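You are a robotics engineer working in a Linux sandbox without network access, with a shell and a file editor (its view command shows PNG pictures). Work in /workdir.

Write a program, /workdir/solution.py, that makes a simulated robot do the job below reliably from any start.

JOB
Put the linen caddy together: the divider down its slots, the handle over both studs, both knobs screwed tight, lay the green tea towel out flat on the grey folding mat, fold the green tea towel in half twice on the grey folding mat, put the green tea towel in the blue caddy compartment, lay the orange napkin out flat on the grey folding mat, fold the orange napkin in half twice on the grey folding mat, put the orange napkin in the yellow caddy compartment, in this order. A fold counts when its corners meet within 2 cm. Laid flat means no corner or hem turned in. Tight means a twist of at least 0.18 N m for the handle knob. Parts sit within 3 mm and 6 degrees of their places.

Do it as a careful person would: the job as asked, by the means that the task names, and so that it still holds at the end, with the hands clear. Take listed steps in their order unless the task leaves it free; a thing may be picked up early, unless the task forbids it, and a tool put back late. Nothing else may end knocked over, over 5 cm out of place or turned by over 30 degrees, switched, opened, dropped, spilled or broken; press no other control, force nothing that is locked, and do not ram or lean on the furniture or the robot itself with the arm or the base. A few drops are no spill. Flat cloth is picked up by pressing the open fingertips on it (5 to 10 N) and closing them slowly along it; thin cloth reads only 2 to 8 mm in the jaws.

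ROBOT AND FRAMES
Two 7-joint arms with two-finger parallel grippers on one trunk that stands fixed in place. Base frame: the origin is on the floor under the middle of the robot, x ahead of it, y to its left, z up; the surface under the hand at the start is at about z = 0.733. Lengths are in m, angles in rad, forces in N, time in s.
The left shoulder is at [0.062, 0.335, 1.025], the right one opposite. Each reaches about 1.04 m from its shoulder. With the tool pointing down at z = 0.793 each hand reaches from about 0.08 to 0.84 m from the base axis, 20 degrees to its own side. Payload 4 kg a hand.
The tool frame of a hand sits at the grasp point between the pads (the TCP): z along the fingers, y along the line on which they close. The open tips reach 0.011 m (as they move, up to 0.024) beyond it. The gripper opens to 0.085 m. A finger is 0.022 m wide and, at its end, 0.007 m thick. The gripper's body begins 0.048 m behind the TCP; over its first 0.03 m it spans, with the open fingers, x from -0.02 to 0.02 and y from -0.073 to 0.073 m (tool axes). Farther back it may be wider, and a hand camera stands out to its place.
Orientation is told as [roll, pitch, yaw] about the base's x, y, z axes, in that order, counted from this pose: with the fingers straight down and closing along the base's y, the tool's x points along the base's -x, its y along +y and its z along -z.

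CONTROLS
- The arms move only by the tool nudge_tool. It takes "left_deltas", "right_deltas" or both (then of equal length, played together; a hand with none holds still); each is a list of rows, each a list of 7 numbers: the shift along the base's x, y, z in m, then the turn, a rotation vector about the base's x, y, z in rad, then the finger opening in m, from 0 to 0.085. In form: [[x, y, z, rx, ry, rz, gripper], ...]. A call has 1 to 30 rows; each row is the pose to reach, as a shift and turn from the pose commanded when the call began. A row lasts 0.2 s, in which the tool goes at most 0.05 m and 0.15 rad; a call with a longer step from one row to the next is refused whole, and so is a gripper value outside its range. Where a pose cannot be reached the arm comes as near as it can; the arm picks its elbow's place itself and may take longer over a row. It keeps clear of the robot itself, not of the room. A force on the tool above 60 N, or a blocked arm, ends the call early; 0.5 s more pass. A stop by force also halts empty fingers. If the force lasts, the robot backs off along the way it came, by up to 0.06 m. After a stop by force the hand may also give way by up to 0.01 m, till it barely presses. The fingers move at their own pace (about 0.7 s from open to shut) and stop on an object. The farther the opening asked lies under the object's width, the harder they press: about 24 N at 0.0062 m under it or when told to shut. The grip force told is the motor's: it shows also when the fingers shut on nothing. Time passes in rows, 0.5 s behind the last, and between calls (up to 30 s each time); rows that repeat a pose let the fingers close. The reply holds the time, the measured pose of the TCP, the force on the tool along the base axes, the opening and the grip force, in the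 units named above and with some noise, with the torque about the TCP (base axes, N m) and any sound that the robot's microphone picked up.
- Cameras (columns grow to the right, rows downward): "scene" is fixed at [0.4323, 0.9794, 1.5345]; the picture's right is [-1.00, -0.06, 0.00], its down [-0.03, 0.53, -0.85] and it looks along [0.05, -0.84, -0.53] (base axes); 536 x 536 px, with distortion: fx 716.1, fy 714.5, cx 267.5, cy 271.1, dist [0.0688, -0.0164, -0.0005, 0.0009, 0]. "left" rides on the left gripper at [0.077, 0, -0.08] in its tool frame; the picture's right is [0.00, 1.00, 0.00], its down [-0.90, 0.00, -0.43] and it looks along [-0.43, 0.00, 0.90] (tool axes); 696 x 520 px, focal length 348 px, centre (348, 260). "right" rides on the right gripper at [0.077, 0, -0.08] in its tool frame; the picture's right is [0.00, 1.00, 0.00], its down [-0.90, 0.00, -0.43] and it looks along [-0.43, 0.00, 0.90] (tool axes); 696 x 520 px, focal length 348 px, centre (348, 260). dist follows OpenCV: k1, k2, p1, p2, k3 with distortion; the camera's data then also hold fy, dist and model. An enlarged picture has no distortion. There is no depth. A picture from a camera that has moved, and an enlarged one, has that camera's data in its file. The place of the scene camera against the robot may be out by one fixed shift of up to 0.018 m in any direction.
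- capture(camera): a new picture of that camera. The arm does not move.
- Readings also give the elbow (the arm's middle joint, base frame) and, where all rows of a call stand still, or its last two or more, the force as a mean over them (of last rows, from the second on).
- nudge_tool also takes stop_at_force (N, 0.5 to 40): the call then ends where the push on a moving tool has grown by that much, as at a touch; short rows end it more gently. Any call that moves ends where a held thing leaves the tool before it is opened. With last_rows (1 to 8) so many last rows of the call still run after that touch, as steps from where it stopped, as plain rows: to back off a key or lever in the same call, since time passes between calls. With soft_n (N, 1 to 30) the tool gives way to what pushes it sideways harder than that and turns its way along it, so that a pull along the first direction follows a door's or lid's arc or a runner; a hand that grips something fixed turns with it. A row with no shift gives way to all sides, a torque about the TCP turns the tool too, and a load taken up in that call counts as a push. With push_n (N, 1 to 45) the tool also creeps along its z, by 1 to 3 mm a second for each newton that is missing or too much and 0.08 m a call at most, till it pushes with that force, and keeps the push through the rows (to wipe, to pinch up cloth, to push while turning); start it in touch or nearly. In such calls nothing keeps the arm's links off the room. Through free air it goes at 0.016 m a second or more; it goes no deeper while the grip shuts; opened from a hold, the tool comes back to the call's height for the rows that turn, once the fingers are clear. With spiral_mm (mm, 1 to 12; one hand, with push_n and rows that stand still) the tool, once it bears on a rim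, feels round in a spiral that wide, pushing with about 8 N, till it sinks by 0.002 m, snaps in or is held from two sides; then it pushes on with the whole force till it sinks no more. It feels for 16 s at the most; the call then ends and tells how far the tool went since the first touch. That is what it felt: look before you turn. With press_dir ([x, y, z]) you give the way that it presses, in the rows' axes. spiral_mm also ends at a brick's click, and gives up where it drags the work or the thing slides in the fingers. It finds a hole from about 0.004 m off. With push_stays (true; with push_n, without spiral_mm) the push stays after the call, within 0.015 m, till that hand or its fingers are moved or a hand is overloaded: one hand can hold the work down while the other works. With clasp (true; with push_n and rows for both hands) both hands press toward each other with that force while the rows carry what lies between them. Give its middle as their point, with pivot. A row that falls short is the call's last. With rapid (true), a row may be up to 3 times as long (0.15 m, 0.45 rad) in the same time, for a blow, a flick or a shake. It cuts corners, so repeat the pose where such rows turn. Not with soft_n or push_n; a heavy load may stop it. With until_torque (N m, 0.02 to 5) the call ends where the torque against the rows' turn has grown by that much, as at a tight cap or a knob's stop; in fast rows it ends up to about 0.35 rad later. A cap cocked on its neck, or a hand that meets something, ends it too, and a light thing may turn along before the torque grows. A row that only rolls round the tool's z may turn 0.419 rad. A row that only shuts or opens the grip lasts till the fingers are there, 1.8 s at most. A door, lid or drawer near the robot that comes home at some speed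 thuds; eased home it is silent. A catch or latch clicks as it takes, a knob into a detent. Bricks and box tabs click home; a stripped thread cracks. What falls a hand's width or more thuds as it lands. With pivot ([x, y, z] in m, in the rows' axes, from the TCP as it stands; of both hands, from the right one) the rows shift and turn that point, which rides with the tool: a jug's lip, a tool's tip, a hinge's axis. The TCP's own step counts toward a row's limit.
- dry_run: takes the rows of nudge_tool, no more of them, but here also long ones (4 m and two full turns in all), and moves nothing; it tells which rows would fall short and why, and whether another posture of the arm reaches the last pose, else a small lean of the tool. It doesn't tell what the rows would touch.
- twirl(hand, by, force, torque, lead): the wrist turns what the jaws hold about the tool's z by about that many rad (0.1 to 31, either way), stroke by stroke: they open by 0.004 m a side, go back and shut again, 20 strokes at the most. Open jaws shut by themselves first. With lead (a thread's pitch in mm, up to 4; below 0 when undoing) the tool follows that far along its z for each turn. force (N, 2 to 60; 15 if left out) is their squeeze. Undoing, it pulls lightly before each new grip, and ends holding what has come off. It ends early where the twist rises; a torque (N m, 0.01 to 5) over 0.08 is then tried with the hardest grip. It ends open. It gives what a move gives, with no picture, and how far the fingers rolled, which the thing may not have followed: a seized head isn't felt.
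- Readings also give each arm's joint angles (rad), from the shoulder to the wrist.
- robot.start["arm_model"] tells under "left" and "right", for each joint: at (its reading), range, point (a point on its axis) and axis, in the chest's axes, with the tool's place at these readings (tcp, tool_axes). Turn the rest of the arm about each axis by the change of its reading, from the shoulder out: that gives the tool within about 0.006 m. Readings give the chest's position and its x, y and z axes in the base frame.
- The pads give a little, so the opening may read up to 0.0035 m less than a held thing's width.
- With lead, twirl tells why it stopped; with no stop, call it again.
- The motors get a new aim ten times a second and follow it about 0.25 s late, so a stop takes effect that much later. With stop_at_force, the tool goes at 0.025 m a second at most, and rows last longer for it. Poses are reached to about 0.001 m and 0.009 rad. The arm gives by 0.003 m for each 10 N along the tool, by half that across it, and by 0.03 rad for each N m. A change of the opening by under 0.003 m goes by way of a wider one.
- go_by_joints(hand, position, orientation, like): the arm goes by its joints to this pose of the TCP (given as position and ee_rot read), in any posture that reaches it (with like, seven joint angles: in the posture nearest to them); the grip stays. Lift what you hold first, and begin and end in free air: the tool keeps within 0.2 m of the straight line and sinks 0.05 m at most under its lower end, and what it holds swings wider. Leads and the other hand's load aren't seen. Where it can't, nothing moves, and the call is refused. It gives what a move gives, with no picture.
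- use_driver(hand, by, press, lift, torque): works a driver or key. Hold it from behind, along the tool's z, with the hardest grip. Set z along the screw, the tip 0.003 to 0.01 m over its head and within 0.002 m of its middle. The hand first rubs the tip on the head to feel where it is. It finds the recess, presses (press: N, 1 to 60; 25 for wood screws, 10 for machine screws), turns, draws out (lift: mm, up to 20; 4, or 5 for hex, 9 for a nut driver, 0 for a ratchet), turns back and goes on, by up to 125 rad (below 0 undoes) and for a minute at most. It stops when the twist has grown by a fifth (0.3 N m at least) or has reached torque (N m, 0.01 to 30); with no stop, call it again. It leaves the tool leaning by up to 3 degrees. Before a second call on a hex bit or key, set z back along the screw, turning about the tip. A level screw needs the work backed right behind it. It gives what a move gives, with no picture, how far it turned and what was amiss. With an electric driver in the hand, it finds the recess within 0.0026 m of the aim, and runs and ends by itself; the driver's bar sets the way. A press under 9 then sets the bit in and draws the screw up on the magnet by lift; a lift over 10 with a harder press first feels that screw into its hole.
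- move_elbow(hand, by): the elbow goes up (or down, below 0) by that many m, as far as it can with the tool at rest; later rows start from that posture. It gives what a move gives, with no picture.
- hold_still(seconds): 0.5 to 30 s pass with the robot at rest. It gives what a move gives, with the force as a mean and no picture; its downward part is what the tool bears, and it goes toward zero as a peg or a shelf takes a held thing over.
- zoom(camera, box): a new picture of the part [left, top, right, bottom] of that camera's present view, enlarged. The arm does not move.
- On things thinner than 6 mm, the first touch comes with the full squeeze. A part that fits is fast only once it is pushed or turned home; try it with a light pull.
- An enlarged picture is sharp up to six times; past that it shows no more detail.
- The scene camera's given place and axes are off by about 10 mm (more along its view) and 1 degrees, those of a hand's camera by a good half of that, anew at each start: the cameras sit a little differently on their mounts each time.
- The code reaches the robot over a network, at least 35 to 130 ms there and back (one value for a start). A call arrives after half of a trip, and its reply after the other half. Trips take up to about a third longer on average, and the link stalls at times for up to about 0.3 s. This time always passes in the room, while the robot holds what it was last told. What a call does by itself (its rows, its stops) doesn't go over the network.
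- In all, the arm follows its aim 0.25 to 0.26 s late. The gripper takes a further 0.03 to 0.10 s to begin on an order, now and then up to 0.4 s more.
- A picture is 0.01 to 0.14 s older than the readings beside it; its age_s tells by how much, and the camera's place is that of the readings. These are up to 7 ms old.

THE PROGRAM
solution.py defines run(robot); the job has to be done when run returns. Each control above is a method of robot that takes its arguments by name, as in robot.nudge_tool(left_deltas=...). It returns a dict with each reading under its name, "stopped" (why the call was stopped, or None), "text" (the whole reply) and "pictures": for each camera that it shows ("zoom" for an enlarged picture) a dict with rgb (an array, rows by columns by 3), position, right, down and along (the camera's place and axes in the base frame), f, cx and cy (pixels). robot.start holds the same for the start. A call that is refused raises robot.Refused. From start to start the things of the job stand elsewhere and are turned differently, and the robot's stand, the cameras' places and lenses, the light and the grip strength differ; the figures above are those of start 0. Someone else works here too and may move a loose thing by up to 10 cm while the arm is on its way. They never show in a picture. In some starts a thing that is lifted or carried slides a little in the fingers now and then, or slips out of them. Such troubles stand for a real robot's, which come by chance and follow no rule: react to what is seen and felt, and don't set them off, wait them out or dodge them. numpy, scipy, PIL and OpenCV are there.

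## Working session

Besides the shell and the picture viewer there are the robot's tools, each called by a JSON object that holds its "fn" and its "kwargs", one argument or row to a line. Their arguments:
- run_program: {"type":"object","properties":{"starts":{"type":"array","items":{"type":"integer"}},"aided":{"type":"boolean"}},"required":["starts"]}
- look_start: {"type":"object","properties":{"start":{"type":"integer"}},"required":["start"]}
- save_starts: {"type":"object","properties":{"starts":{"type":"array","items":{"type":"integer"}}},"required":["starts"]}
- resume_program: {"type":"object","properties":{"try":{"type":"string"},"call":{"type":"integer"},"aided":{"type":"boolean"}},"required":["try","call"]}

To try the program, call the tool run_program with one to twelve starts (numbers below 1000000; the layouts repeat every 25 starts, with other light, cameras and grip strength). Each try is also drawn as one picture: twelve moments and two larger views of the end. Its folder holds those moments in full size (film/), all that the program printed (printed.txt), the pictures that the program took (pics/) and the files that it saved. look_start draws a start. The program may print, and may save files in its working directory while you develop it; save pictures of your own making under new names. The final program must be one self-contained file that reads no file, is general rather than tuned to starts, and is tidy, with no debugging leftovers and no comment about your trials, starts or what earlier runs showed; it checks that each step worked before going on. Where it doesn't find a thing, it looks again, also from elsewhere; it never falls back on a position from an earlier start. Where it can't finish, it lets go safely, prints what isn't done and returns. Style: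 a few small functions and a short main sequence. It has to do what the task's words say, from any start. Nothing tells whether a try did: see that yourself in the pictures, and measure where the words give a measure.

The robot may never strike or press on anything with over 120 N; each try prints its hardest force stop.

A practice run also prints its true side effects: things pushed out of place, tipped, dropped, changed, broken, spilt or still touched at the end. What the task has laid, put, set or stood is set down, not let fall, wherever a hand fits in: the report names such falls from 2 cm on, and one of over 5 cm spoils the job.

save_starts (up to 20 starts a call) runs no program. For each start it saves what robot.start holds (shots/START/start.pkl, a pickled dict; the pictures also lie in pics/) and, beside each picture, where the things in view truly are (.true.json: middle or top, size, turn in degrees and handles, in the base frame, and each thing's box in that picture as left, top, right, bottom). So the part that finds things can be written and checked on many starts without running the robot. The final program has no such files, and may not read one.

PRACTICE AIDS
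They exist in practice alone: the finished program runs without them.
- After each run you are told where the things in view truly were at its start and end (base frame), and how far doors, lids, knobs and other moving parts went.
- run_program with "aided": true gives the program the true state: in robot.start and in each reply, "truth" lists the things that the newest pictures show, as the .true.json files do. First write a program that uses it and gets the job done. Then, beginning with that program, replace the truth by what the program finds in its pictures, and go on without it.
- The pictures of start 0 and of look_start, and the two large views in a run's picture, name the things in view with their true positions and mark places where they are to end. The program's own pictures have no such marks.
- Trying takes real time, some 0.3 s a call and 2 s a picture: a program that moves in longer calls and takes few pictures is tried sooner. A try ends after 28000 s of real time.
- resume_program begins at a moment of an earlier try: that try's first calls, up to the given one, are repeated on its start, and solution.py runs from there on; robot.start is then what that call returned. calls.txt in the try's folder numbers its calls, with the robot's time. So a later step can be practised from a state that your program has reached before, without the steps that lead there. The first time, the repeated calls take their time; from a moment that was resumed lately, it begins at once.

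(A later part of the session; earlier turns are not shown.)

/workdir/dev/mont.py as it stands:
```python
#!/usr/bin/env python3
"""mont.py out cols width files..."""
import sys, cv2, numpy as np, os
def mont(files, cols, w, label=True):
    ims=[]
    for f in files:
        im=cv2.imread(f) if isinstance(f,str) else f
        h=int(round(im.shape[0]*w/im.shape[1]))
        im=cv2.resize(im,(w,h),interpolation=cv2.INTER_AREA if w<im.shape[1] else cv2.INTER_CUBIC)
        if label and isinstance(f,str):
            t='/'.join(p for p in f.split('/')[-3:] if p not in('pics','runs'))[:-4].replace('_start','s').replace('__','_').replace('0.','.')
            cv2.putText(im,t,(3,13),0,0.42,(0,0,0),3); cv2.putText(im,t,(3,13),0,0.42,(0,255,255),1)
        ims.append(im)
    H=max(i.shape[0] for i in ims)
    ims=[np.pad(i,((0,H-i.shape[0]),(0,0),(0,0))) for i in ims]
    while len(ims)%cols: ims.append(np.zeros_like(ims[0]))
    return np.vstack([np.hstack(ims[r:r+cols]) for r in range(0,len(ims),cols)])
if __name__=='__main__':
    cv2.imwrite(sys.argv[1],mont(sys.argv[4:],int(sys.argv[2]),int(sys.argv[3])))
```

```bash
cd /workdir; cat src/a_rig.py; cat runs/131_start233/printed.txt | head -60; cat runs/131_start228/printed.txt | head -60
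```

```text
"""Puts the linen caddy together, then lays out, folds and stows the tea towel and the napkin."""
from collections import namedtuple
from itertools import permutations, product

import cv2
import numpy as np
from scipy.ndimage import binary_fill_holes, gaussian_filter1d, maximum_filter1d
from scipy.optimize import least_squares
from scipy.spatial.distance import cdist
from scipy.spatial.transform import Rotation

LEFT, RIGHT = HANDS = "left", "right"
OTHER = {LEFT: RIGHT, RIGHT: LEFT}
SIDE = {LEFT: 1, RIGHT: -1}
SHOULDER = {h: np.array([0.06, 0.33 * SIDE[h], 1.025]) for h in HANDS}
CAMERA_OUT = {LEFT: 1.5 * np.pi, RIGHT: 0.5 * np.pi}  # the yaws that turn each camera away from the other hand
UPPER_ARM, FOREARM, WRIST_TO_TCP, WRIST_NEAREST, WRIST_FARTHEST = 0.42, 0.314, 0.31, 0.27, 0.722
FINGERS_DOWN = np.diag([-1.0, 1.0, -1.0])
CAMERA_PLACE, CAMERA_AXES = np.array([0.077, 0, -0.08]), np.array([[0, 1, 0], [-0.9, 0, -0.43], [-0.43, 0, 0.9]])
# Balls (x, y, z, radius in the tool frame) that cover the hand with its cameras.
HULL = np.array([[0.08, 0, -0.085, 0.025], [0.07, 0.03, -0.15, 0.028], [0.07, -0.03, -0.15, 0.028],
                 [-0.05, 0.015, -0.13, 0.032], [-0.05, -0.015, -0.13, 0.032], [0, 0.045, -0.06, 0.025],
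                 [0, -0.045, -0.06, 0.025], [0, 0, -0.12, 0.048], [0, 0, -0.22, 0.05], [0, 0, -0.31, 0.06],
                 [0, 0.02, 0.005, 0.014], [0, -0.02, 0.005, 0.014]])
OPEN, TIP = 0.085, 0.023
AHEAD, ASIDE, UP = np.eye(3)
MAT_Z, TRAVEL_Z = 0.733, 0.94


class Failed(Exception):
    """A step that did not work."""


def unit(v):
    return np.asarray(v, float) / (np.linalg.norm(v) + 1e-12)


def heading(v):
    return np.arctan2(v[1], v[0])


def wrapped(angle, period=2 * np.pi):
    return (angle + period / 2) % period - period / 2


def toward(angle):
    return np.array([np.cos(angle), np.sin(angle), 0.0])


def at(point, z=0.0):
    return np.array([point[0], point[1], z])


def apart(a, b):
    """The level distance between points."""
    return np.linalg.norm(np.asarray(a)[..., :2] - np.asarray(b)[..., :2], axis=-1)


def between(points, low, high):
    return np.all((points > low)[..., :2] & (points < high)[..., :2], axis=-1)


def retry(times, step, *args):
    for left in reversed(range(times)):
        try:
            return step(*args)
        except Failed as trouble:
            if not left:
                raise
            print(f"Trying again: {trouble}.")


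# ---------------------------------------------------------------- moving

def pose(point, yaw, lean=(0, 0)):
    """x, y, z, the yaw, and the angles by which the fingers point off the vertical toward x and y."""
    return np.array([*point[:3], yaw, lean[0], lean[1]], float)


def shifted(p, by):
    return np.r_[p[:3] + by, p[3:]]


def level(p, z):
    return shifted(p, UP * (z - p[2]))


def axes_of(p):
    return (Rotation.from_rotvec([p[5], -p[4], 0]) * Rotation.from_rotvec([0, 0, p[3]])).as_matrix() @ FINGERS_DOWN


def tip_reach(opening):
    """How far the fingertips reach beyond the TCP."""
    return TIP - 0.012 * (opening / OPEN) ** 3


def on_one_tip(point, yaw, lean, opening, side=1):
    """The pose that has the tip of the finger on this side at the point."""
    p = pose(point, yaw, lean)
    return shifted(p, -axes_of(p) @ [0, side * opening / 2, tip_reach(opening)])


def drawn_back(p, by):
    return shifted(p, -by * axes_of(p)[:, 2])


def hull_of(p):
    return p[:3] + HULL[:, :3] @ axes_of(p).T


def wrist_of(p):
    return p[:3] - WRIST_TO_TCP * axes_of(p)[:, 2]


def arm_of(hand, p):
    """Points along the arm, with its elbow up."""
    out = wrist_of(p) - SHOULDER[hand]
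    along = min((out @ out + UPPER_ARM ** 2 - FOREARM ** 2) / (2 * np.linalg.norm(out)), UPPER_ARM)
    elbow = along * unit(out) + np.sqrt(UPPER_ARM ** 2 - along ** 2) * unit(UP - out * out[2] / (out @ out))
    joints = SHOULDER[hand] + [0 * out, elbow, out, out + 0.15 * axes_of(p)[:, 2]]
    return np.linspace(joints[:-1], joints[1:], 8).reshape(-1, 3)


def gap(left, right):
    """The room between the hands, and between the arms, at these poses."""
    return min((cdist(hull_of(left), hull_of(right)) - HULL[:, 3:] - HULL[:, 3]).min(),
               cdist(arm_of(LEFT, left), arm_of(RIGHT, right)).min() - 0.135)


def reaches(hand, p):
    return WRIST_NEAREST < np.linalg.norm(wrist_of(p) - SHOULDER[hand]) < WRIST_FARTHEST


def reaching(hand, point, yaw, lean=(0, 0), way=None, offset=(0, 0, 0)):
    """The pose that has the point at this offset in the tool frame and leans no more than the arm's reach asks."""
    way = unit((point[:3] - SHOULDER[hand])[:2] if way is None else way[:2])
    for more in [*sorted(np.arange(-1.2, 1.2, 0.02), key=abs), 0]:
        p = pose(point, yaw, np.asarray(lean)[:2] + more * way)
        p = shifted(p, -axes_of(p) @ offset)
        if reaches(hand, p):
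            break
    return p


def wrist_yaw(hand, point, yaw, prefer=np.pi, period=np.pi):
    """Of the yaws a period apart, the one that the wrist allows there and that is nearest the preferred one."""
    low = heading(point[:2] - SHOULDER[hand][:2]) + 0.3
    options = np.arange(low + (yaw - low) % period, low + 2 * np.pi - 0.6, period)
    return options[np.argmin(np.abs(options - prefer))] if len(options) else low


def bent_back(hand, yaw):
    """A pose in free air with the fingers pointing outward, the only way that the wrist bends back and straightens."""
    outward = toward(-0.75 * SIDE[hand])
    return pose(at(SHOULDER[hand] + 0.6 * outward, 0.96), yaw, outward)


class Rig:
    """The robot with its newest readings and its cameras' corrections, moved by absolute poses."""

    def __init__(self, robot):
        self.robot, self.last = robot, robot.start
        self.grip = dict.fromkeys(HANDS, OPEN)
        self.shut = dict.fromkeys(HANDS, 0.0)
        self.mount = dict.fromkeys(HANDS, np.zeros(6))
        self.gains = dict.fromkeys(HANDS, np.ones(3))

    def call(self, name, **args):
        try:
            self.last = getattr(self.robot, name)(**args)
        except self.robot.Refused as refusal:
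            raise Failed(f"the robot refused a move ({refusal})") from refusal
        return self.last

    def read(self, hand, what):
        return np.array(self.last[f"{hand}_{what}"])

    def pose(self, hand):
        point = self.read(hand, "position")
        turn = Rotation.from_euler("xyz", self.read(hand, "ee_rot"))
        fingers = turn.apply(-UP)
        lean = unit(fingers[:2]) * np.arccos(np.clip(-fingers[2], -1, 1))
        yaw = (Rotation.from_rotvec([-lean[1], lean[0], 0]) * turn).as_rotvec()[2]
        about = heading(point - SHOULDER[hand]) + np.pi - SIDE[hand] * sum(self.read(hand, "joint angles")[4::2])
        return pose(point, yaw + 2 * np.pi * np.round((about - yaw) / (2 * np.pi)), lean)

    def move(self, paths, grip=None, speed=0.22, **options):
        """Takes each hand through its poses, the hands in step. True if nothing stopped it."""
        paths = {h: np.vstack([self.pose(h), p]) for h, p in paths.items()}
        steps = np.array([np.diff(p, axis=0) for p in paths.values()])
        turns = np.abs(steps[..., 3]) + np.linalg.norm(steps[..., 4:], axis=-1)
        rows = np.maximum(np.linalg.norm(steps[..., :3], axis=-1) / (0.2 * speed), turns / 0.14).max(axis=0)
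        knots = np.r_[0, np.cumsum(rows + 1e-6)]
        times = np.linspace(0, knots[-1], int(np.ceil(knots[-1])) + 1)
        paths = {h: np.column_stack([np.interp(times, knots, c) for c in p.T]) for h, p in paths.items()}
        if grip is not None:
            self.grip.update(dict.fromkeys(paths, grip))
        for first in range(0, len(times) - 1, 30):
            deltas = {f"{h}_deltas": [self.row(p[first], q, self.grip[h]) for q in p[first + 1:first + 31]]
                      for h, p in paths.items()}
            if self.call("nudge_tool", **deltas, **options)["stopped"]:
                return False
        return True

    @staticmethod
    def row(start, end, opening):
        turn = Rotation.from_matrix(axes_of(end) @ axes_of(start).T).as_rotvec()
        return [float(v) for v in (*(end - start)[:3], *turn, opening)]

    def go(self, paths, grip=None, speed=0.22):
        if not self.move(paths, grip, speed):
            raise Failed(f"a move was cut short ({self.last['stopped']})")

    def travel(self, targets, grip=None, clear=TRAVEL_Z):
        """Up to a clear height, across, and down."""
        def over(hand, p):
            return reaching(hand, at(p, max(p[2], clear)), p[3], p[4:])
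        self.go({h: [over(h, self.pose(h)), over(h, p), p] for h, p in targets.items()}, grip)

    def settle(self, hand, target):
        for _ in range(3):
            error = self.pose(hand) - target
            if np.linalg.norm(error[:2]) < 0.0006 and np.abs(error[2:] * [8, 1, 1, 1]).max() < 0.008:
                return
            self.go({hand: target})

    def lower(self, hand, z, force, speed=0.025):
        """Straight down till the hand bears on something; the height at which it ends."""
        self.move({hand: level(self.pose(hand), z)}, speed=speed, stop_at_force=force)
        return self.pose(hand)[2]

    def drag(self, hand, by, turn=0.0):
        """Presses lightly on what the fingertips touch, takes it along, and lifts off."""
        self.move({hand: self.pose(hand) + np.r_[at(by), turn, 0, 0]}, speed=0.08, push_n=3)
        self.go({hand: drawn_back(self.pose(hand), 0.05)})

    def release(self, hands, opening=0.045, back=0.06):
        self.fingers(hands, opening)
        self.go({hand: drawn_back(self.pose(hand), back) for hand in hands})

    def fingers(self, hands, opening):
        self.grip.update(dict.fromkeys(hands, opening))
        self.call("nudge_tool", **{f"{h}_deltas": [[0.0] * 6 + [float(opening)]] for h in hands})

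    def width(self, hand):
        return self.read(hand, "opening") - self.shut[hand]

    def swing(self, hand, p):
        """Goes by the joints, in free air, and ends in the plain posture: the elbow up and the wrist unwound."""
        way = heading(wrist_of(p) - SHOULDER[hand])
        like = [-SIDE[hand] * way, 0.6, 0, 1.7, 0, 0.5, SIDE[hand] * (way + np.pi - p[3])]
        self.call("go_by_joints", hand=hand, position=p[:3].tolist(), like=[float(q) for q in like],
                  orientation=Rotation.from_matrix(axes_of(p) @ FINGERS_DOWN).as_euler("xyz").tolist())

    def twisted(self, hand):
        return abs(self.read(hand, "joint angles")[2]) > 1.0

    def park(self, hand):
        rest = pose([0.36, 0.46, 1.12] if hand == LEFT else [0.4, -0.56, 1.05], np.clip(self.pose(hand)[3], 1.2, 5.2))
        if self.read(hand, "joint angles")[5] < 0:
            self.travel({hand: bent_back(hand, rest[3])})
        elif np.linalg.norm(self.pose(hand)[:3] - rest[:3]) > 0.02:
            self.travel({hand: rest})
        if apart(self.pose(hand), rest) > 0.02 or self.twisted(hand):
            self.swing(hand, rest)

    def view(self, hand):
        return View(self.robot.capture(camera=hand)["pictures"][hand], self.mount[hand], self.gains[hand])

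    def enlarge(self, hand, view, point, half):
        """The part of the present view that lies within so much of a point, enlarged."""
        radius = view.f * half / ((point - view.eye) @ view.axes[2])
        middle = np.clip(view.pixels(point), radius, np.array(view.rgb.shape[1::-1]) - radius)
        box = [int(v) for v in (*middle - radius, *middle + radius)]
        return View(self.robot.zoom(camera=hand, box=box)["pictures"]["zoom"], self.mount[hand], self.gains[hand])

    def look(self, hand, point, height, yaw, slant=0.23):
        """A picture from this height over the point; with no slant, from straight above it."""
        yaw = wrist_yaw(hand, point, yaw, period=2 * np.pi)
        offset = CAMERA_PLACE + self.mount[hand][:3] @ CAMERA_AXES + [-slant * height, 0, height]
        self.travel({hand: reaching(hand, point, yaw, offset=offset)}, OPEN)
        return self.view(hand)
Trying again: a move was cut short (stopped in row 4 (right hand): the held thing left the tool; the commanded pose is now the measured one).
Trying again: the pinch took no cloth.
Trying again: a move was cut short (stopped in row 5 (left hand): the held thing left the tool; the commanded pose is now the measured one).
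Trying again: a move was cut short (stopped in row 5 (left hand): the arm was blocked; the commanded pose is now the measured one).
Trying again: a move was cut short (stopped in row 4 (left hand): the held thing left the tool; the commanded pose is now the measured one).
Trying again: a move was cut short (stopped in row 7 (right hand): the held thing left the tool; the commanded pose is now the measured one).
Trying again: a move was cut short (stopped in row 9 (right hand): the held thing left the tool; the commanded pose is now the measured one).
Trying again: a move was cut short (stopped in row 10 (right hand): the held thing left the tool; the commanded pose is now the measured one).
Trying again: a move was cut short (stopped in row 15 (right hand): the force on the tool passed its limit at 60 N (the readings are from after the stop); the commanded pose is now the measured one).
Trying again: a move was cut short (stopped in row 5 (right hand): the held thing left the tool; the commanded pose is now the measured one).
Trying again: a move was cut short (stopped in row 9 (right hand): the held thing left the tool; the commanded pose is now the measured one).
Trying again: a move was cut short (stopped in row 13 (right hand): the held thing left the tool; the commanded pose is now the measured one).
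Trying again: a move was cut short (stopped in row 8 (right hand): the held thing left the tool; the commanded pose is now the measured one).
Trying again: a move was cut short (stopped in row 11 (right hand): the held thing left the tool; the commanded pose is now the measured one).
Trying again: a move was cut short (stopped in row 9 (right hand): the held thing left the tool; the commanded pose is now the measured one).
Trying again: a move was cut short (stopped in row 12 (right hand): the held thing left the tool; the commanded pose is now the measured one).
Trying again: a move was cut short (stopped in row 10 (right hand): the held thing left the tool; the commanded pose is now the measured one).
Trying again: a move was cut short (stopped in row 15 (right hand): the held thing left the tool; the commanded pose is now the measured one).
Trying again: a move was cut short (stopped in row 9 (right hand): the held thing left the tool; the commanded pose is now the measured one).
Trying again: a move was cut short (stopped in row 10 (right hand): the held thing left the tool; the commanded pose is now the measured one).
Trying again: a move was cut short (stopped in row 5 (right hand): the held thing left the tool; the commanded pose is now the measured one).
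Trying again: a move was cut short (stopped in row 10 (right hand): the held thing left the tool; the commanded pose is now the measured one).
Trying again: a move was cut short (stopped in row 14 (right hand): the held thing left the tool; the commanded pose is now the measured one).
Trying again: a move was cut short (stopped in row 6 (right hand): the held thing left the tool; the commanded pose is now the measured one).
Trying again: a move was cut short (stopped in row 9 (right hand): the held thing left the tool; the commanded pose is now the measured one).
Trying again: a move was cut short (stopped in row 11 (right hand): the held thing left the tool; the commanded pose is now the measured one).
Trying again: a move was cut short (stopped in row 8 (right hand): the held thing left the tool; the commanded pose is now the measured one).
Trying again: a move was cut short (stopped in row 13 (right hand): the held thing left the tool; the commanded pose is now the measured one).
Trying again: a move was cut short (stopped in row 13 (right hand): the held thing left the tool; the commanded pose is now the measured one).
Trying again: a move was cut short (stopped in row 8 (right hand): the held thing left the tool; the commanded pose is now the measured one).
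Trying again: a move was cut short (stopped in row 9 (right hand): the held thing left the tool; the commanded pose is now the measured one).
Trying again: a move was cut short (stopped in row 9 (right hand): the held thing left the tool; the commanded pose is now the measured one).
Trying again: a move was cut short (stopped in row 11 (right hand): the held thing left the tool; the commanded pose is now the measured one).
Trying again: a move was cut short (stopped in row 12 (right hand): the held thing left the tool; the commanded pose is now the measured one).
Trying again: a move was cut short (stopped in row 5 (right hand): the held thing left the tool; the commanded pose is now the measured one).
Trying again: a move was cut short (stopped in row 7 (right hand): the held thing left the tool; the commanded pose is now the measured one).
Trying again: a move was cut short (stopped in row 12 (right hand): the held thing left the tool; the commanded pose is now the measured one).
Trying again: a move was cut short (stopped in row 14 (right hand): the held thing left the tool; the commanded pose is now the measured one).
Trying again: a move was cut short (stopped in row 14 (right hand): the arm was blocked; the commanded pose is now the measured one).
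Trying again: a move was cut short (stopped in row 2 (right hand): the arm was blocked; the commanded pose is now the measured one).
Trying again: a move was cut short (stopped in row 6 (right hand): the arm was blocked; the commanded pose is now the measured one).
Trying again: a move was cut short (stopped in row 3 (right hand): the arm was blocked; the commanded pose is now the measured one).
Trying again: a move was cut short (stopped in row 3 (right hand): the arm was blocked; the commanded pose is now the measured one).
Trying again: a move was cut short (stopped in row 3 (right hand): the arm was blocked; the commanded pose is now the measured one).
Trying again: a move was cut short (stopped in row 3 (right hand): the arm was blocked; the commanded pose is now the measured one).
Trying again: a move was cut short (stopped in row 3 (right hand): the arm was blocked; the commanded pose is now the measured one).
Trying again: a move was cut short (stopped in row 3 (right hand): the arm was blocked; the commanded pose is now the measured one).
Trying again: a move was cut short (stopped in row 3 (right hand): the arm was blocked; the commanded pose is now the measured one).
Not done: the orange napkin; a move was cut short (stopped in row 3 (right hand): the arm was blocked; the commanded pose is now the measured one).
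Trying again: a move was cut short (stopped in row 12 (right hand): the held thing left the tool; the commanded pose is now the measured one).
Trying again: the knob lay too close to a wall.
Trying again: the knob had fallen.
Trying again: a move was cut short (stopped in row 21 (right hand): the held thing left the tool; the commanded pose is now the measured one).
Trying again: a move was cut short (stopped in row 5 (left hand): the held thing left the tool; the commanded pose is now the measured one).
Trying again: a move was cut short (stopped in row 5 (right hand): the held thing left the tool; the commanded pose is now the measured one).
Trying again: a move was cut short (stopped in row 5 (left hand): the held thing left the tool; the commanded pose is now the measured one).
Trying again: a move was cut short (stopped in row 17 (right hand): the held thing left the tool; the commanded pose is now the measured one).
Trying again: a move was cut short (stopped in row 8 (right hand): the held thing left the tool; the commanded pose is now the measured one).
Trying again: a move was cut short (stopped in row 9 (right hand): the held thing left the tool; the commanded pose is now the measured one).
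Trying again: a move was cut short (stopped in row 11 (right hand): the held thing left the tool; the commanded pose is now the measured one).
Trying again: a move was cut short (stopped in row 17 (right hand): the held thing left the tool; the commanded pose is now the measured one).
Trying again: a move was cut short (stopped in row 7 (right hand): the held thing left the tool; the commanded pose is now the measured one).
Trying again: a move was cut short (stopped in row 5 (right hand): the force on the tool passed its limit at 60 N (the readings are from after the stop); the commanded pose is now the measured one).
Trying again: a move was cut short (stopped in row 5 (right hand): the held thing left the tool; the commanded pose is now the measured one).
Trying again: a move was cut short (stopped in row 8 (right hand): the held thing left the tool; the commanded pose is now the measured one).
Trying again: a move was cut short (stopped in row 10 (right hand): the held thing left the tool; the commanded pose is now the measured one).
Trying again: a move was cut short (stopped in row 9 (right hand): the held thing left the tool; the commanded pose is now the measured one).
Trying again: a move was cut short (stopped in row 10 (right hand): the held thing left the tool; the commanded pose is now the measured one).
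Trying again: a move was cut short (stopped in row 11 (right hand): the held thing left the tool; the commanded pose is now the measured one).
Trying again: a move was cut short (stopped in row 10 (right hand): the held thing left the tool; the commanded pose is now the measured one).
Trying again: a move was cut short (stopped in row 10 (right hand): the held thing left the tool; the commanded pose is now the measured one).
Trying again: a move was cut short (stopped in row 15 (right hand): the held thing left the tool; the commanded pose is now the measured one).
Trying again: a move was cut short (stopped in row 1 (right hand): the held thing left the tool; the commanded pose is now the measured one).
Trying again: a move was cut short (stopped in row 4 (right hand): the held thing left the tool; the commanded pose is now the measured one).
Trying again: a move was cut short (stopped in row 6 (right hand): the held thing left the tool; the commanded pose is now the measured one).
Trying again: a move was cut short (stopped in row 6 (right hand): the held thing left the tool; the commanded pose is now the measured one).
Trying again: a move was cut short (stopped in row 4 (right hand): the held thing left the tool; the commanded pose is now the measured one).
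Trying again: a move was cut short (stopped in row 6 (right hand): the held thing left the tool; the commanded pose is now the measured one).
Trying again: a move was cut short (stopped in row 6 (right hand): the held thing left the tool; the commanded pose is now the measured one).
Trying again: a move was cut short (stopped in row 7 (right hand): the held thing left the tool; the commanded pose is now the measured one).
Trying again: a move was cut short (stopped in row 6 (right hand): the held thing left the tool; the commanded pose is now the measured one).
Trying again: a move was cut short (stopped in row 6 (right hand): the held thing left the tool; the commanded pose is now the measured one).
Trying again: a move was cut short (stopped in row 5 (right hand): the held thing left the tool; the commanded pose is now the measured one).
Trying again: a move was cut short (stopped in row 9 (right hand): the held thing left the tool; the commanded pose is now the measured one).
Trying again: a move was cut short (stopped in row 9 (right hand): the held thing left the tool; the commanded pose is now the measured one).
Trying again: a move was cut short (stopped in row 10 (right hand): the held thing left the tool; the commanded pose is now the measured one).
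Trying again: a move was cut short (stopped in row 15 (right hand): the held thing left the tool; the commanded pose is now the measured one).
Trying again: a move was cut short (stopped in row 15 (right hand): the held thing left the tool; the commanded pose is now the measured one).
Trying again: a move was cut short (stopped in row 15 (right hand): the held thing left the tool; the commanded pose is now the measured one).
Trying again: a move was cut short (stopped in row 11 (left hand): the held thing left the tool; the commanded pose is now the measured one).
Trying again: a move was cut short (stopped in row 8 (right hand): the held thing left the tool; the commanded pose is now the measured one).
Trying again: a move was cut short (stopped in row 8 (right hand): the held thing left the tool; the commanded pose is now the measured one).
Trying again: a move was cut short (stopped in row 13 (right hand): the held thing left the tool; the commanded pose is now the measured one).
Trying again: a move was cut short (stopped in row 3 (right hand): the held thing left the tool; the commanded pose is now the measured one).
Trying again: a move was cut short (stopped in row 8 (right hand): the held thing left the tool; the commanded pose is now the measured one).
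Trying again: a move was cut short (stopped in row 8 (right hand): the held thing left the tool; the commanded pose is now the measured one).
Trying again: a move was cut short (stopped in row 8 (right hand): the held thing left the tool; the commanded pose is now the measured one).
Trying again: the green tea towel does not come to lie flat.
Trying again: a move was cut short (stopped in row 10 (right hand): the held thing left the tool; the commanded pose is now the measured one).
Trying again: a move was cut short (stopped in row 9 (right hand): the held thing left the tool; the commanded pose is now the measured one).
Trying again: a move was cut short (stopped in row 9 (right hand): the held thing left the tool; the commanded pose is now the measured one).
Trying again: a move was cut short (stopped in row 10 (right hand): the held thing left the tool; the commanded pose is now the measured one).
Trying again: a move was cut short (stopped in row 3 (right hand): the held thing left the tool; the commanded pose is now the measured one).
Trying again: a move was cut short (stopped in row 4 (right hand): the held thing left the tool; the commanded pose is now the measured one).
Trying again: a move was cut short (stopped in row 8 (right hand): the held thing left the tool; the commanded pose is now the measured one).
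Trying again: a move was cut short (stopped in row 16 (right hand): the held thing left the tool; the commanded pose is now the measured one).
Trying again: a move was cut short (stopped in row 10 (right hand): the held thing left the tool; the commanded pose is now the measured one).
Trying again: a move was cut short (stopped in row 13 (right hand): the held thing left the tool; the commanded pose is now the measured one).
Trying again: a move was cut short (stopped in row 7 (right hand): the held thing left the tool; the commanded pose is now the measured one).
```

```bash
cd /workdir; cat dev/u_lib.py; cat dev/u_calls.py; ls runs/131_start228; head -c 1500 runs/131_start228/calls.txt; echo; sed -n 640,700p runs/131_start228/calls.txt | cut -c1-220; ls runs/131_start228/pics | grep png | wc -l; ls runs/131_start228/pics | grep png | tr '\n' ' '
```

```text
import sys,json,glob,os; sys.path.insert(0,'/workdir'); sys.path.insert(0,'/workdir/dev')
from solution import *
from mont import mont
np.set_printoptions(precision=3,suppress=True,linewidth=200)
def pic(f):
    j=json.load(open(f[:-4]+'.json')); j['rgb']=cv2.imread(f)[...,::-1]; return j
def pics(d):
    return sorted((f for f in glob.glob(d+'/pics/*.png') if '/000_' not in f),key=lambda f:int(os.path.basename(f).split('_')[0]))
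def setup(fs):
    for f in fs[:4]:
        mat=mat_in(View(pic(f),np.zeros(6),np.ones(3)))
        if mat: return mat,125/mat.grey
def attempts(fs):
    """(index of the flat picture, of the left picture, of the neat zoom or None, of the in-box picture or None)"""
    firstzoom=next(i for i,f in enumerate(fs) if 'zoom' in f)
    return [i for i,f in enumerate(fs) if 'left' in f and i>firstzoom]
def label(im,t):
    im=np.ascontiguousarray(im); cv2.putText(im,t,(3,15),0,0.5,(0,0,0),3); cv2.putText(im,t,(3,15),0,0.5,(0,255,255),1); return im
def centre(v,z):
    r=np.r_[(np.array(v.rgb.shape[1::-1])/2-v.centre)/v.f,1]@v.axes; return v.eye+r*(z-v.eye[2])/r[2]
import sys
a,lo,hi=sys.argv[1],int(sys.argv[2]),int(sys.argv[3]); L=[l.split() for l in open(f'/workdir/runs/{a[:3]}_start{a[4:]}/calls.txt')]
print(a,' '.join(f"{l[0]}{'' if l[3]=='nudge_tool' else l[3][:3].upper()}:{float(l[1])-float(p[1]):.1f}" for p,l in zip(L[lo-2:],L[lo-1:hi])),'t=',L[lo][1],L[hi-1][1])
calls.txt
film
film.png
pics
printed.txt
solution.py
1 2.6 s nudge_tool
2 4.9 s nudge_tool
3 7.6 s go_by_joints
4 14.3 s nudge_tool
5 15.7 s nudge_tool
6 15.9 s capture
7 16.8 s nudge_tool
8 17.0 s capture
9 19.5 s nudge_tool
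10 19.7 s capture
11 22.2 s nudge_tool
12 22.4 s capture
13 24.9 s nudge_tool
14 25.1 s capture
15 28.4 s nudge_tool
16 28.6 s capture
17 31.1 s nudge_tool
18 31.2 s capture
19 38.2 s nudge_tool
20 40.5 s nudge_tool
21 40.6 s capture
22 42.8 s nudge_tool
23 46.8 s nudge_tool
24 46.9 s capture
25 50.2 s nudge_tool
26 50.4 s capture
27 53.1 s nudge_tool
28 53.2 s capture
29 55.8 s nudge_tool
30 56.0 s capture
31 58.6 s nudge_tool
32 58.7 s capture
33 62.5 s nudge_tool
34 67.6 s go_by_joints
35 69.5 s nudge_tool
36 70.3 s nudge_tool
37 72.7 s nudge_tool
38 72.8 s capture
39 73.8 s nudge_tool
40 74.0 s capture
41 76.5 s nudge_tool
42 76.7 s capture
43 78.4 s nudge_tool
44 78.5 s capture
45 80.4 s nudge_tool
46 80.6 s capture
47 83.2 s nudge_tool
48 83.3 s capture
49 90.0 s nudge_tool
50 90.9 s nudge_tool
51 91.0 s capture
52 92.5 s nudge_tool
53 93.5 s nudge_tool
54 94.3 s nudge_tool
55 95.2 s nudge_tool
56 97.9 s nudge_tool
57 98.8 s nudge_tool
58 99.7 s nudge_tool
59 101.0 s nudge_tool
60 104.4 s nudge_tool
61 105.3 s nudge_tool
62 106.1 s nudge_tool
63 107.0 s nudge_tool
64 111.6 s nudge_tool
65 118.3 s nudge_tool
66 122.3 s nudge_tool
67 123.4 s nudge_tool
68 124.3 s nudge_tool
69 128.9 s nudge_tool
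70 130.7 s nudge_tool
71 131.7 s nudge_tool
72 132.8 s nudge_tool
73 134.0 s nudge_tool
74 134.9 s nudge_too
640 1641.3 s capture
641 1641.6 s zoom
642 1647.2 s nudge_tool
643 1647.3 s capture
644 1647.5 s zoom
645 1650.7 s nudge_tool
646 1650.9 s capture
647 1654.2 s nudge_tool
648 1658.8 s nudge_tool
649 1660.8 s nudge_tool
650 1662.6 s nudge_tool
651 1666.0 s nudge_tool
652 1667.3 s nudge_tool
653 1669.1 s nudge_tool
654 1677.3 s nudge_tool
655 1678.7 s nudge_tool
656 1679.9 s nudge_tool
657 1681.6 s nudge_tool
658 1687.2 s nudge_tool
659 1688.3 s nudge_tool
660 1691.7 s nudge_tool
661 1693.3 s nudge_tool
662 1694.9 s nudge_tool
663 1696.0 s nudge_tool
664 1699.3 s nudge_tool
665 1699.4 s capture
666 1701.2 s nudge_tool
667 1701.3 s capture
668 1705.2 s nudge_tool
669 1706.4 s nudge_tool
670 1708.1 s nudge_tool
671 1710.5 s nudge_tool
672 1717.2 s nudge_tool
673 1718.4 s nudge_tool
674 1719.7 s nudge_tool
675 1721.4 s nudge_tool
676 1723.8 s nudge_tool
677 1725.5 s nudge_tool
678 1726.9 s nudge_tool
679 1728.8 s nudge_tool
680 1732.2 s nudge_tool
681 1736.0 s nudge_tool
682 1737.5 s nudge_tool
683 1738.6 s nudge_tool
684 1741.2 s nudge_tool
685 1741.3 s capture
686 1743.2 s nudge_tool
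687 1743.4 s capture
688 1746.3 s nudge_tool
689 1747.6 s nudge_tool
690 1749.2 s nudge_tool
691 1751.6 s nudge_tool
692 1753.8 s nudge_tool
693 1755.1 s nudge_tool
694 1756.3 s nudge_tool
695 1758.1 s nudge_tool
696 1758.3 s capture
697 1760.9 s nudge_tool
698 1762.2 s nudge_tool
699 1763.8 s nudge_tool
700 1766.3 s nudge_tool
285
000_left.png 000_right.png 000_scene.png 008_right.png 010_right.png 013_right.png 015_right.png 018_right.png 020_right.png 023_right.png 027_right.png 031_left.png 033_left.png 036_left.png 038_left.png 041_left.png 049_right.png 051_right.png 053_right.png 056_right.png 058_right.png 060_right.png 064_right.png 1007_right.png 1009_right.png 1011_right.png 1021_right.png 102_right.png 1030_right.png 1039_right.png 1041_right.png 104_right.png 1061_right.png 106_right.png 1070_right.png 1080_right.png 1089_right.png 1091_right.png 109_right.png 1100_right.png 1109_right.png 1118_right.png 111_right.png 1127_right.png 1129_right.png 1131_right.png 113_right.png 1140_right.png 1149_right.png 1159_right.png 115_right.png 1168_right.png 1177_right.png 1186_right.png 1195_right.png 119_right.png 1204_right.png 1213_right.png 1222_right.png 1232_right.png 1241_right.png 1250_right.png 1259_right.png 1268_right.png 1277_right.png 1286_right.png 1295_right.png 1304_right.png 1314_right.png 1323_right.png 1332_right.png 1341_right.png 1350_right.png 1359_right.png 1368_right.png 1377_right.png 1386_right.png 1395_right.png 1405_right.png 1414_right.png 1423_right.png 1432_right.png 1441_right.png 1450_right.png 1459_right.png 1468_right.png 1477_right.png 1488_right.png 148_right.png 1498_right.png 1500_right.png 1509_right.png 150_right.png 1518_right.png 1527_right.png 152_right.png 1536_right.png 1545_right.png 154_right.png 1554_right.png 1565_right.png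 156_right.png 1574_right.png 1583_right.png 1593_right.png 1602_right.png 1611_right.png 1620_right.png 1629_right.png 1638_right.png 1647_right.png 1656_right.png 1665_right.png 1674_right.png 1683_right.png 168_right.png 1693_right.png 1702_right.png 170_right.png 1711_right.png 1720_right.png 1729_right.png 172_right.png 1738_right.png 1747_right.png 174_right.png 1756_right.png 1765_right.png 176_right.png 1774_right.png 1783_right.png 1792_right.png 1802_right.png 1811_right.png 1820_right.png 1829_right.png 1838_right.png 1847_right.png 1856_right.png 1865_right.png 1867_right.png 1876_right.png 1885_right.png 1894_right.png 1903_right.png 1913_right.png 1922_right.png 1924_right.png 1926_right.png 1928_right.png 1930_right.png 1932_right.png 1934_right.png 1936_right.png 1938_right.png 1940_right.png 1942_right.png 1944_right.png 1946_right.png 1948_right.png 1950_right.png 1952_right.png 1954_right.png 1956_right.png 1958_right.png 1960_right.png 207_right.png 209_right.png 211_right.png 213_right.png 215_right.png 217_right.png 233_right.png 235_right.png 237_right.png 239_right.png 241_right.png 243_right.png 255_right.png 257_right.png 259_right.png 261_right.png 263_right.png 265_right.png 302_right.png 304_right.png 316_right.png 341_right.png 364_right.png 366_right.png 391_right.png 404_right.png 416_right.png 440_right.png 465_right.png 467_right.png 468_zoom.png 471_right.png 472_zoom.png 474_right.png 475_zoom.png 477_right.png 478_zoom.png 489_right.png 490_zoom.png 492_right.png 516_right.png 518_right.png 519_zoom.png 529_right.png 530_zoom.png 540_right.png 541_zoom.png 544_right.png 545_zoom.png 547_right.png 548_zoom.png 559_right.png 560_zoom.png 562_right.png 563_zoom.png 565_right.png 587_right.png 589_right.png 590_zoom.png 594_right.png 595_zoom.png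 605_right.png 606_zoom.png 608_right.png 609_zoom.png 611_right.png 612_zoom.png 624_right.png 625_zoom.png 638_right.png 639_zoom.png 641_right.png 663_right.png 666_right.png 667_zoom.png 677_right.png 678_zoom.png 681_right.png 682_zoom.png 684_right.png 685_zoom.png 695_right.png 696_zoom.png 698_right.png 699_zoom.png 701_right.png 721_right.png 723_right.png 741_right.png 743_right.png 752_right.png 762_right.png 771_right.png 780_right.png 789_right.png 791_right.png 801_right.png 810_right.png 820_right.png 829_right.png 838_right.png 847_right.png 856_right.png 865_right.png 867_right.png 876_right.png 886_right.png 895_right.png 904_right.png 913_right.png 922_right.png 931_right.png 940_right.png 950_right.png 959_right.png 968_right.png 977_right.png 986_right.png 995_right.png 
```

```bash
cd /workdir; cat src/e_fold.py src/z_main.py
```

```text
# ---------------------------------------------------------------- folding and stowing

RIDGE, GAPE = 0.044, 0.084  # the openings to pinch a ridge and to scoop
LAYER = 0.00055  # the least that a layer of cloth reads in the fingers
MEETING = 0.0165  # how close the corners must seem, to be safely within 2 cm
SCOOP_LEAN = {LEFT: 1.08, RIGHT: 1.0}


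def ridge_grips(mat, shape):
    """The stances, with their cost, at the two ends of the line across the cloth's middle."""
    near_l, near_r, far_r, far_l = (corner.point for corner in shape.quad())
    across = unit(near_l + far_l - near_r - far_r)
    ends = {LEFT: (near_l + far_l) / 2 - 0.016 * across, RIGHT: (near_r + far_r) / 2 + 0.014 * across}
    for cost, poses in together({h: stances(h, mat, ends[h], np.cross(across, UP)) for h in HANDS}):
        if min(poses[hand][3] for hand in HANDS) > np.pi:
            yield cost + abs(poses[RIGHT][5]), poses


def fold_hanging(rig, mat, shape):
    """Lifts the cloth by its middle line and draws the hanging halves over the table's edge, which closes them up."""
    def hands(way):
        return {h: [tips_at(h, [edge + ahead, line + SIDE[h] * span / 2], up, 1.5 * np.pi, [-lean, poses[h][5]])
                    for ahead, up, lean in way] for h in HANDS}
    poses, drop, edge = cheapest(ridge_grips(mat, shape)), shape.sides()[1::2].mean() / 2, mat.low[0] - 0.02
    line, span = mat.high[1] - 0.195, apart(*map(tips_of, poses.values()))
    rig.park(RIGHT)
    for hand in HANDS:
        touch_down(rig, hand, poses[hand], RIDGE)
    gather(rig, dict.fromkeys(HANDS, np.zeros(3)), RIDGE, 8)
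    for up in (0.02, 0.06):
        rig.go({hand: shifted(poses[hand], up * UP) for hand in HANDS}, speed=0.1)
        check_hold(rig, HANDS)
    out = max(0.15 - edge, -0.09)
    rig.go(hands([(shape.middle[0] - edge, drop + 0.01, 0.45), (out, drop - 0.01, 0.65)]), speed=0.15)
    rig.go(hands([(out, drop - 0.05, 0.65), (-0.02, drop - 0.07, 0.55)]), speed=0.06)
    rig.go(hands([(0.06, 0.05, 0.45), (drop, 0.03, 0.45), (drop + 0.14, 0.018, 0.45)]), speed=0.12)
    rig.release([LEFT])
    return at([edge + 0.16 + drop / 2, line])


def turn_sideways(rig, mat, cloth, middle):
    """The right hand keeps its end of the fold, the left presses on the cloth, and they give it a quarter turn.

    They end with a pull toward the fold, which draws out what the turn has bunched up.
    """
    def turned(p, part, upright):
        turn = Rotation.from_rotvec(-part * np.pi / 2 * UP)
        aside = np.interp(part, [0, 0.375, 1], [middle[1], goal[1] + 0.045, goal[1] + 0.025])
        point = at([middle[0] + (goal - middle)[0] * part, aside], -0.003 * upright) + turn.apply(tips_of(p) - middle)
        return on_one_tip(point, p[3] - part * np.pi / 2, turn.apply(at(p[4:])) * (1 - upright), 0)
    goal = at([max(0.385, mat.low[0] + 0.055) + cloth.width / 2, -0.08 - cloth.length / 4])
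    touch_down(rig, LEFT, tips_at(LEFT, middle + [-0.022, 0.01, 0], -0.005, 1.5 * np.pi, -0.3 * ASIDE), 0.07)
    parts = np.linspace(0, 1, 9)
    paths = {LEFT: [turned(shifted(rig.pose(LEFT), -0.0027 * UP), part, part) for part in parts],
             RIGHT: [turned(rig.pose(RIGHT), part, 0.9 * np.sin(np.pi * part)) for part in parts]}
    rig.go({hand: [*path, shifted(path[-1], -0.025 * ASIDE)] for hand, path in paths.items()}, speed=0.08)
    return cloth_in(cloth_plan(mat, rig.look(LEFT, at(goal, MAT_Z), 0.42, np.pi, 0.3)), cloth, mat)


def turn_back(rig, mat, cloth, shape):
    """Turns the packet's spine toward the caddy, at the mat's left edge and within the left hand's reach."""
    goal = at([min(0.5, mat.middle[0] - 0.055, mat.high[1] + 0.505), mat.high[1] - 0.015 - cloth.width / 4])
    return slide(rig, mat, shape, goal, np.pi / 2)


def scooping(hand, point, aim, opening=GAPE, roll=0.0, rise=0.0):
    """The pose of a hand that leans far over to point this way, with its lower fingertip at the point."""
    return on_one_tip(point, aim + np.pi / 2 + roll, toward(aim) * (SCOOP_LEAN[hand] - rise), opening)


def scoop(rig, mat, hand, corner, edge, inward):
    """The other hand lifts a corner by a pinch across the fold, so that this one can slip a finger under the edge that
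    runs from there. Gives the height at which that fingertip just clears the mat.
    """
    def lifting(up, slack):
        return tips_at(helper, hold + slack * corner.inward, up, held[3], 0.6 * along)

    def under(depth, aside, z):
        return scooping(hand, at(corner.point + depth * across + (gate + aside) * along, z), heading(across) - 0.25)
    helper, along = OTHER[hand], unit(edge)
    across = unit(corner.inward - along * (corner.inward @ along))
    hold = tips_of(rig.pose(RIGHT)) if hand == LEFT else corner.point + 0.009 * (across + along) + 0.018 * inward
    gate = (hold - corner.point) @ along + 0.042
    if hand == LEFT:
        rig.swing(LEFT, bent_back(LEFT, 1.2))
    approach = (0.08, 0.16) if hand == LEFT else (0, 0.06)
    rig.go({hand: [under(*approach, MAT_Z + 0.07), under(-0.03, 0.06, MAT_Z + 0.025)]}, GAPE)
    z = rig.lower(hand, MAT_Z, 2) - under(0, 0, 0)[2] + 0.002
    rig.go({hand: under(-0.03, 0.06, z)})
    if hand == RIGHT:
        stance = cheapest((cost + 0.1 * abs(p[3] - CAMERA_OUT[LEFT]), p)
                          for cost, p in stances(LEFT, mat, hold, inward, 0, TILT)
                          if reaches(LEFT, shifted(p, -inward * (INSIDE + OUTSIDE) / 2)))
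        retry(2, pinch, rig, LEFT, stance, inward)
    held = rig.pose(helper)
    rig.go({helper: [lifting(0.02, 0), lifting(0.06, 0.018)]}, speed=0.08)
    rig.go({hand: [under(-0.025, 0, z), under(0.045, 0, z), under(0.05, 0.02, z)]}, speed=0.05)
    rig.go({helper: lifting(0.04, 0), hand: under(0.04, max(0.03, edge @ along / 2 - gate), z)}, speed=0.05)
    return z


def clamp(rig, hand, tip, aim, layers):
    """Brings the upper finger down on the lower one, and checks that all layers are between them."""
    here = rig.pose(hand)
    rows = [rig.row(here, scooping(hand, tip + 0.003 * UP, aim, o), o) for o in np.linspace(GAPE, 0, 9)[1:]]
    rig.call("nudge_tool", **{f"{hand}_deltas": rows})
    rig.grip[hand] = 0
    if rig.width(hand) < layers * LAYER:
        raise Failed("not all layers are in the fingers")


def fold_over(rig, mat, cloth, shape):
    """Turns the near half onto the far half like a page: the left hand has its open corner, the right the other."""
    def turning(start, end, part):
        reach = (1 - (0.24 if part < 0.5 else -0.1) * np.sin(2 * np.pi * part)) * np.exp(1j * np.pi * part)
        return (start + end) / 2 + (start - end) / 2 * reach.real + (apart(start, end) / 2 - 0.024) * reach.imag * UP
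    near_l, near_r, far_r, far_l = shape.quad()
    left = unit(near_l.point - near_r.point)
    ahead, aim = np.cross(left, UP), heading(-left) + 0.3
    z = scoop(rig, mat, LEFT, near_r, near_l.point - near_r.point, left)
    start = at(near_l.point + 0.02 * ahead - 0.036 * left, z)
    end = far_l.point + (cloth.spring - 0.035) * ahead - 0.035 * left
    rig.go({LEFT: scooping(LEFT, start + 0.016 * ahead + 0.008 * left, aim + 1),
            RIGHT: shifted(rig.pose(RIGHT), -0.015 * UP - 0.006 * left)}, speed=0.05)
    rig.go({LEFT: [scooping(LEFT, start + (0.016 * ahead + 0.008 * left) * rest, aim + rest)
                   for rest in (0.8, 0.6, 0.4, 0.2, 0)]})
    clamp(rig, LEFT, start, aim, 2)
    rig.go({LEFT: [scooping(LEFT, start + 0.003 * UP, aim, 0, rise=rise) for rise in (0.8, 0)]})  # uncurls the tip
    held, parts = rig.pose(RIGHT), np.linspace(0, 1, 17)[1:]
    spine = at(tips_of(held), MAT_Z + 0.012), at(far_r.point - 0.024 * ahead + 0.022 * left, MAT_Z + 0.012)
    rig.go({LEFT: [scooping(LEFT, turning(at(start, MAT_Z + 0.016), at(end, MAT_Z + 0.016), part), aim - 0.47 * part,
                            0, np.pi * part) for part in parts],
            RIGHT: [on_one_tip(turning(*spine, part), held[3] - np.pi * part, held[4:], 0) for part in parts]},
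           speed=0.08)
    here = rig.pose(LEFT)
    rig.go({LEFT: shifted(here, 0.012 * axes_of(here)[:, 1])}, 0.024, speed=0.03)
    rig.go({LEFT: [shifted(rig.pose(LEFT), 0.045 * left + up * UP) for up in (0.003, 0.06)]}, speed=0.08)
    rig.release([RIGHT], 0.012)
    return shape.middle + 0.07 * ahead


def find_floor(rig, cloth):
    floor = search(rig, f"{cloth.floor} compartment", lambda view: floor_in(view, cloth.floor))
    return floor_in(rig.look(RIGHT, floor.middle, 0.38, 0.5 * np.pi, 0.1), cloth.floor) or floor


def over_floor(mat, floor, aside):
    """A point of a compartment that keeps the hand's camera, or a wrist that has to lean, off the handle."""
    point = floor.middle + aside * ASIDE
    return point + AHEAD * (-0.012 if point[0] < mat.middle[0] else 0.003 + 0.08 * tips_at(RIGHT, point, 0, np.pi)[4])


def stow(rig, mat, shape, floor):
    """Takes the packet by its spine and draws it over the caddy's rim, so that it settles flat in its compartment."""
    _, near, far, _ = shape.quad()
    end = over_floor(mat, floor, -0.044)
    aim = heading(far.point - near.point) + np.pi / 2
    z = scoop(rig, mat, RIGHT, far, near.point - far.point, toward(aim))
    tip = at(0.47 * near.point + 0.53 * far.point + 0.032 * toward(aim), z)
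    rig.go({LEFT: shifted(rig.pose(LEFT), -0.018 * UP)}, speed=0.05)
    rig.release([LEFT])
    rig.park(LEFT)
    rig.go({RIGHT: scooping(RIGHT, tip, aim)}, speed=0.05)
    clamp(rig, RIGHT, tip, aim, 4)
    run = at(end + 0.3 * ASIDE - tip)
    trails = [(part, np.pi / 2 + share * (heading(-run) - np.pi / 2)) for part, share in ((0.35, 0.7), (1, 0.9))]
    rig.go({RIGHT: [tips_at(RIGHT, tip + run * part, 0.01 + 0.015 * part, way + np.pi / 2, (1 - part / 2) * toward(way))
                    for part, way in trails]}, speed=0.08)
    way = ((0.24, 0.06), (0.2, 0.08), (0.12, 0.07), (0.05, 0.045), (0, 0.016))
    rig.go({RIGHT: [tips_at(RIGHT, end + ASIDE * back, up, np.pi) for back, up in way]}, speed=0.1)
    rig.release([RIGHT], 0.03)


def packet_in(view, cloth, floor):
    """The shape of what hides a compartment's floor."""
    plan = Plan(view, floor.middle + 0.006 * UP, 0.14, 0.0005)
    places = np.abs((plan.grid - floor.middle) @ np.transpose([floor.along, np.cross(UP, floor.along)]))
    inside = np.all(places < np.array([floor.length, floor.width]) / 2 - 0.003, axis=2)
    shape = shape_in(plan, opened(~coloured(plan.rgb, cloth.floor) & inside, 6))
    if shape is None:
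        raise Failed(f"the {cloth.name} is not in its compartment")
    return shape


def four_deep(rig, mat, corner):
    """Whether the hidden layers reach into a corner too, from light touches farther in, on it, and on the bare mat."""
    stance, heights = cheapest(stances(RIGHT, mat, corner.point, corner.inward)), []
    for depth in (0.043, 0.007, -0.022):
        above = shifted(stance, depth * corner.inward + 0.025 * UP)
        rig.go({RIGHT: above}, 0.001)
        rig.go({RIGHT: shifted(above, -0.017 * UP)}, speed=0.02)
        rig.call("nudge_tool", right_deltas=[[0.0] * 6 + [0.001]] * 8, push_n=5)
        heights.append(rig.pose(RIGHT)[2])
        rig.go({RIGHT: above})
    full, felt, bare = heights
    return felt - bare > 0.75 * (full - bare)


def neat(rig, mat, cloth, shape):
    """Whether a folded cloth has the size that it should, and its four corners meet."""
    if not measures(shape, cloth.length / 2, cloth.width / 2, 0.012):
        return False
    near = shape.quad()[0]
    seen, corner = corner_in(close_up(rig, mat, near), mat, cloth, near)
    return spread(seen, corner) < MEETING and four_deep(rig, mat, corner)


def still_neat(cloth, shape):
    """The same for a cloth in its compartment."""
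    return (measures(shape, cloth.length / 2, cloth.width / 2, 0.03)
            and spread(shape, shape.corner_near(shape.quad()[0]), steps_in(shape, cloth)) < MEETING)


def take_out(rig, mat, cloth, floor, shape):
    aside = np.clip(shape.middle[1] - floor.middle[1], -0.06, 0.06)
    pinch(rig, RIGHT, tips_at(RIGHT, over_floor(mat, floor, aside + 0.018), 0, np.pi), ASIDE, 0.036)
    trail(rig, mat, cloth, RIGHT)


# ---------------------------------------------------------------- the job

def get_ready(rig):
    """Finds the mat, and calibrates the hands' cameras and fingers."""
    for hand in HANDS:
        rig.park(hand)
    mat = search(rig, "folding mat", mat_in)
    rig.gains[RIGHT] = 125 / mat.grey
    for hand in (RIGHT, LEFT):
        retry(4, calibrate, rig, mat, hand)
    for _ in range(2):
        rig.fingers(HANDS, 0)
    rig.shut = {hand: rig.read(hand, "opening") for hand in HANDS}
    return search(rig, "folding mat", mat_in)


def sized(shape, deep, wide):
    if shape is None or not measures(shape, deep, wide, 0.025):
        raise Failed("the cloth is not neatly folded")
    return shape


def put_away(rig, mat, cloth):
    """Lays the cloth out, folds it twice and stows it. If that does not come out well, it is opened up again."""
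    shape = lay_flat(rig, mat, cloth)
    shape = sized(turn_sideways(rig, mat, cloth, fold_hanging(rig, mat, shape)), cloth.width, cloth.length / 2)
    shape = find_cloth(rig, mat, cloth, fold_over(rig, mat, cloth, shape))
    shape = find_cloth(rig, mat, cloth, turn_back(rig, mat, cloth, shape))
    if not neat(rig, mat, cloth, shape):
        draw_out(rig, mat, cloth, shape.quad()[0].tip + 0.055 * shape.quad()[0].inward)
        raise Failed(f"the corners of the {cloth.name} do not meet")
    floor = find_floor(rig, cloth)
    try:
        stow(rig, mat, shape, floor)
    except Failed as trouble:
        print(f"Trying again: {trouble}.")
        set_down(rig, mat, cloth)
        rig.park(RIGHT)
    shape = packet_in(rig.look(RIGHT, floor.middle, 0.33, 0.5 * np.pi, 0.25), cloth, floor)
    if not still_neat(cloth, shape):
        retry(3, take_out, rig, mat, cloth, floor, shape)
        raise Failed(f"the {cloth.name} did not stay neatly folded")


def stand_clear(rig):
    """Sets down whatever is still held, and takes the hands away."""
    for hand in HANDS:
        if holds(rig, hand):
            rig.lower(hand, MAT_Z + TIP + 0.005, 3)
    rig.release(HANDS)
    for hand in HANDS:
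        rig.park(hand)


def run(robot):
    rig, undone = Rig(robot), ["the caddy", f"the {TOWEL.name}", f"the {NAPKIN.name}"]
    try:
        mat = get_ready(rig)
        assemble(rig, mat)
        for cloth in (TOWEL, NAPKIN):
            undone.pop(0)
            retry(9, put_away, rig, mat, cloth)
        print("The caddy is put together, with the tea towel and the napkin folded in it.")
    except Failed as trouble:
        print(f"Not done: {', '.join(undone)}; {trouble}.")
    try:
        retry(3, stand_clear, rig)
    except Failed as trouble:
        print(f"The hands may not be clear: {trouble}.")
```

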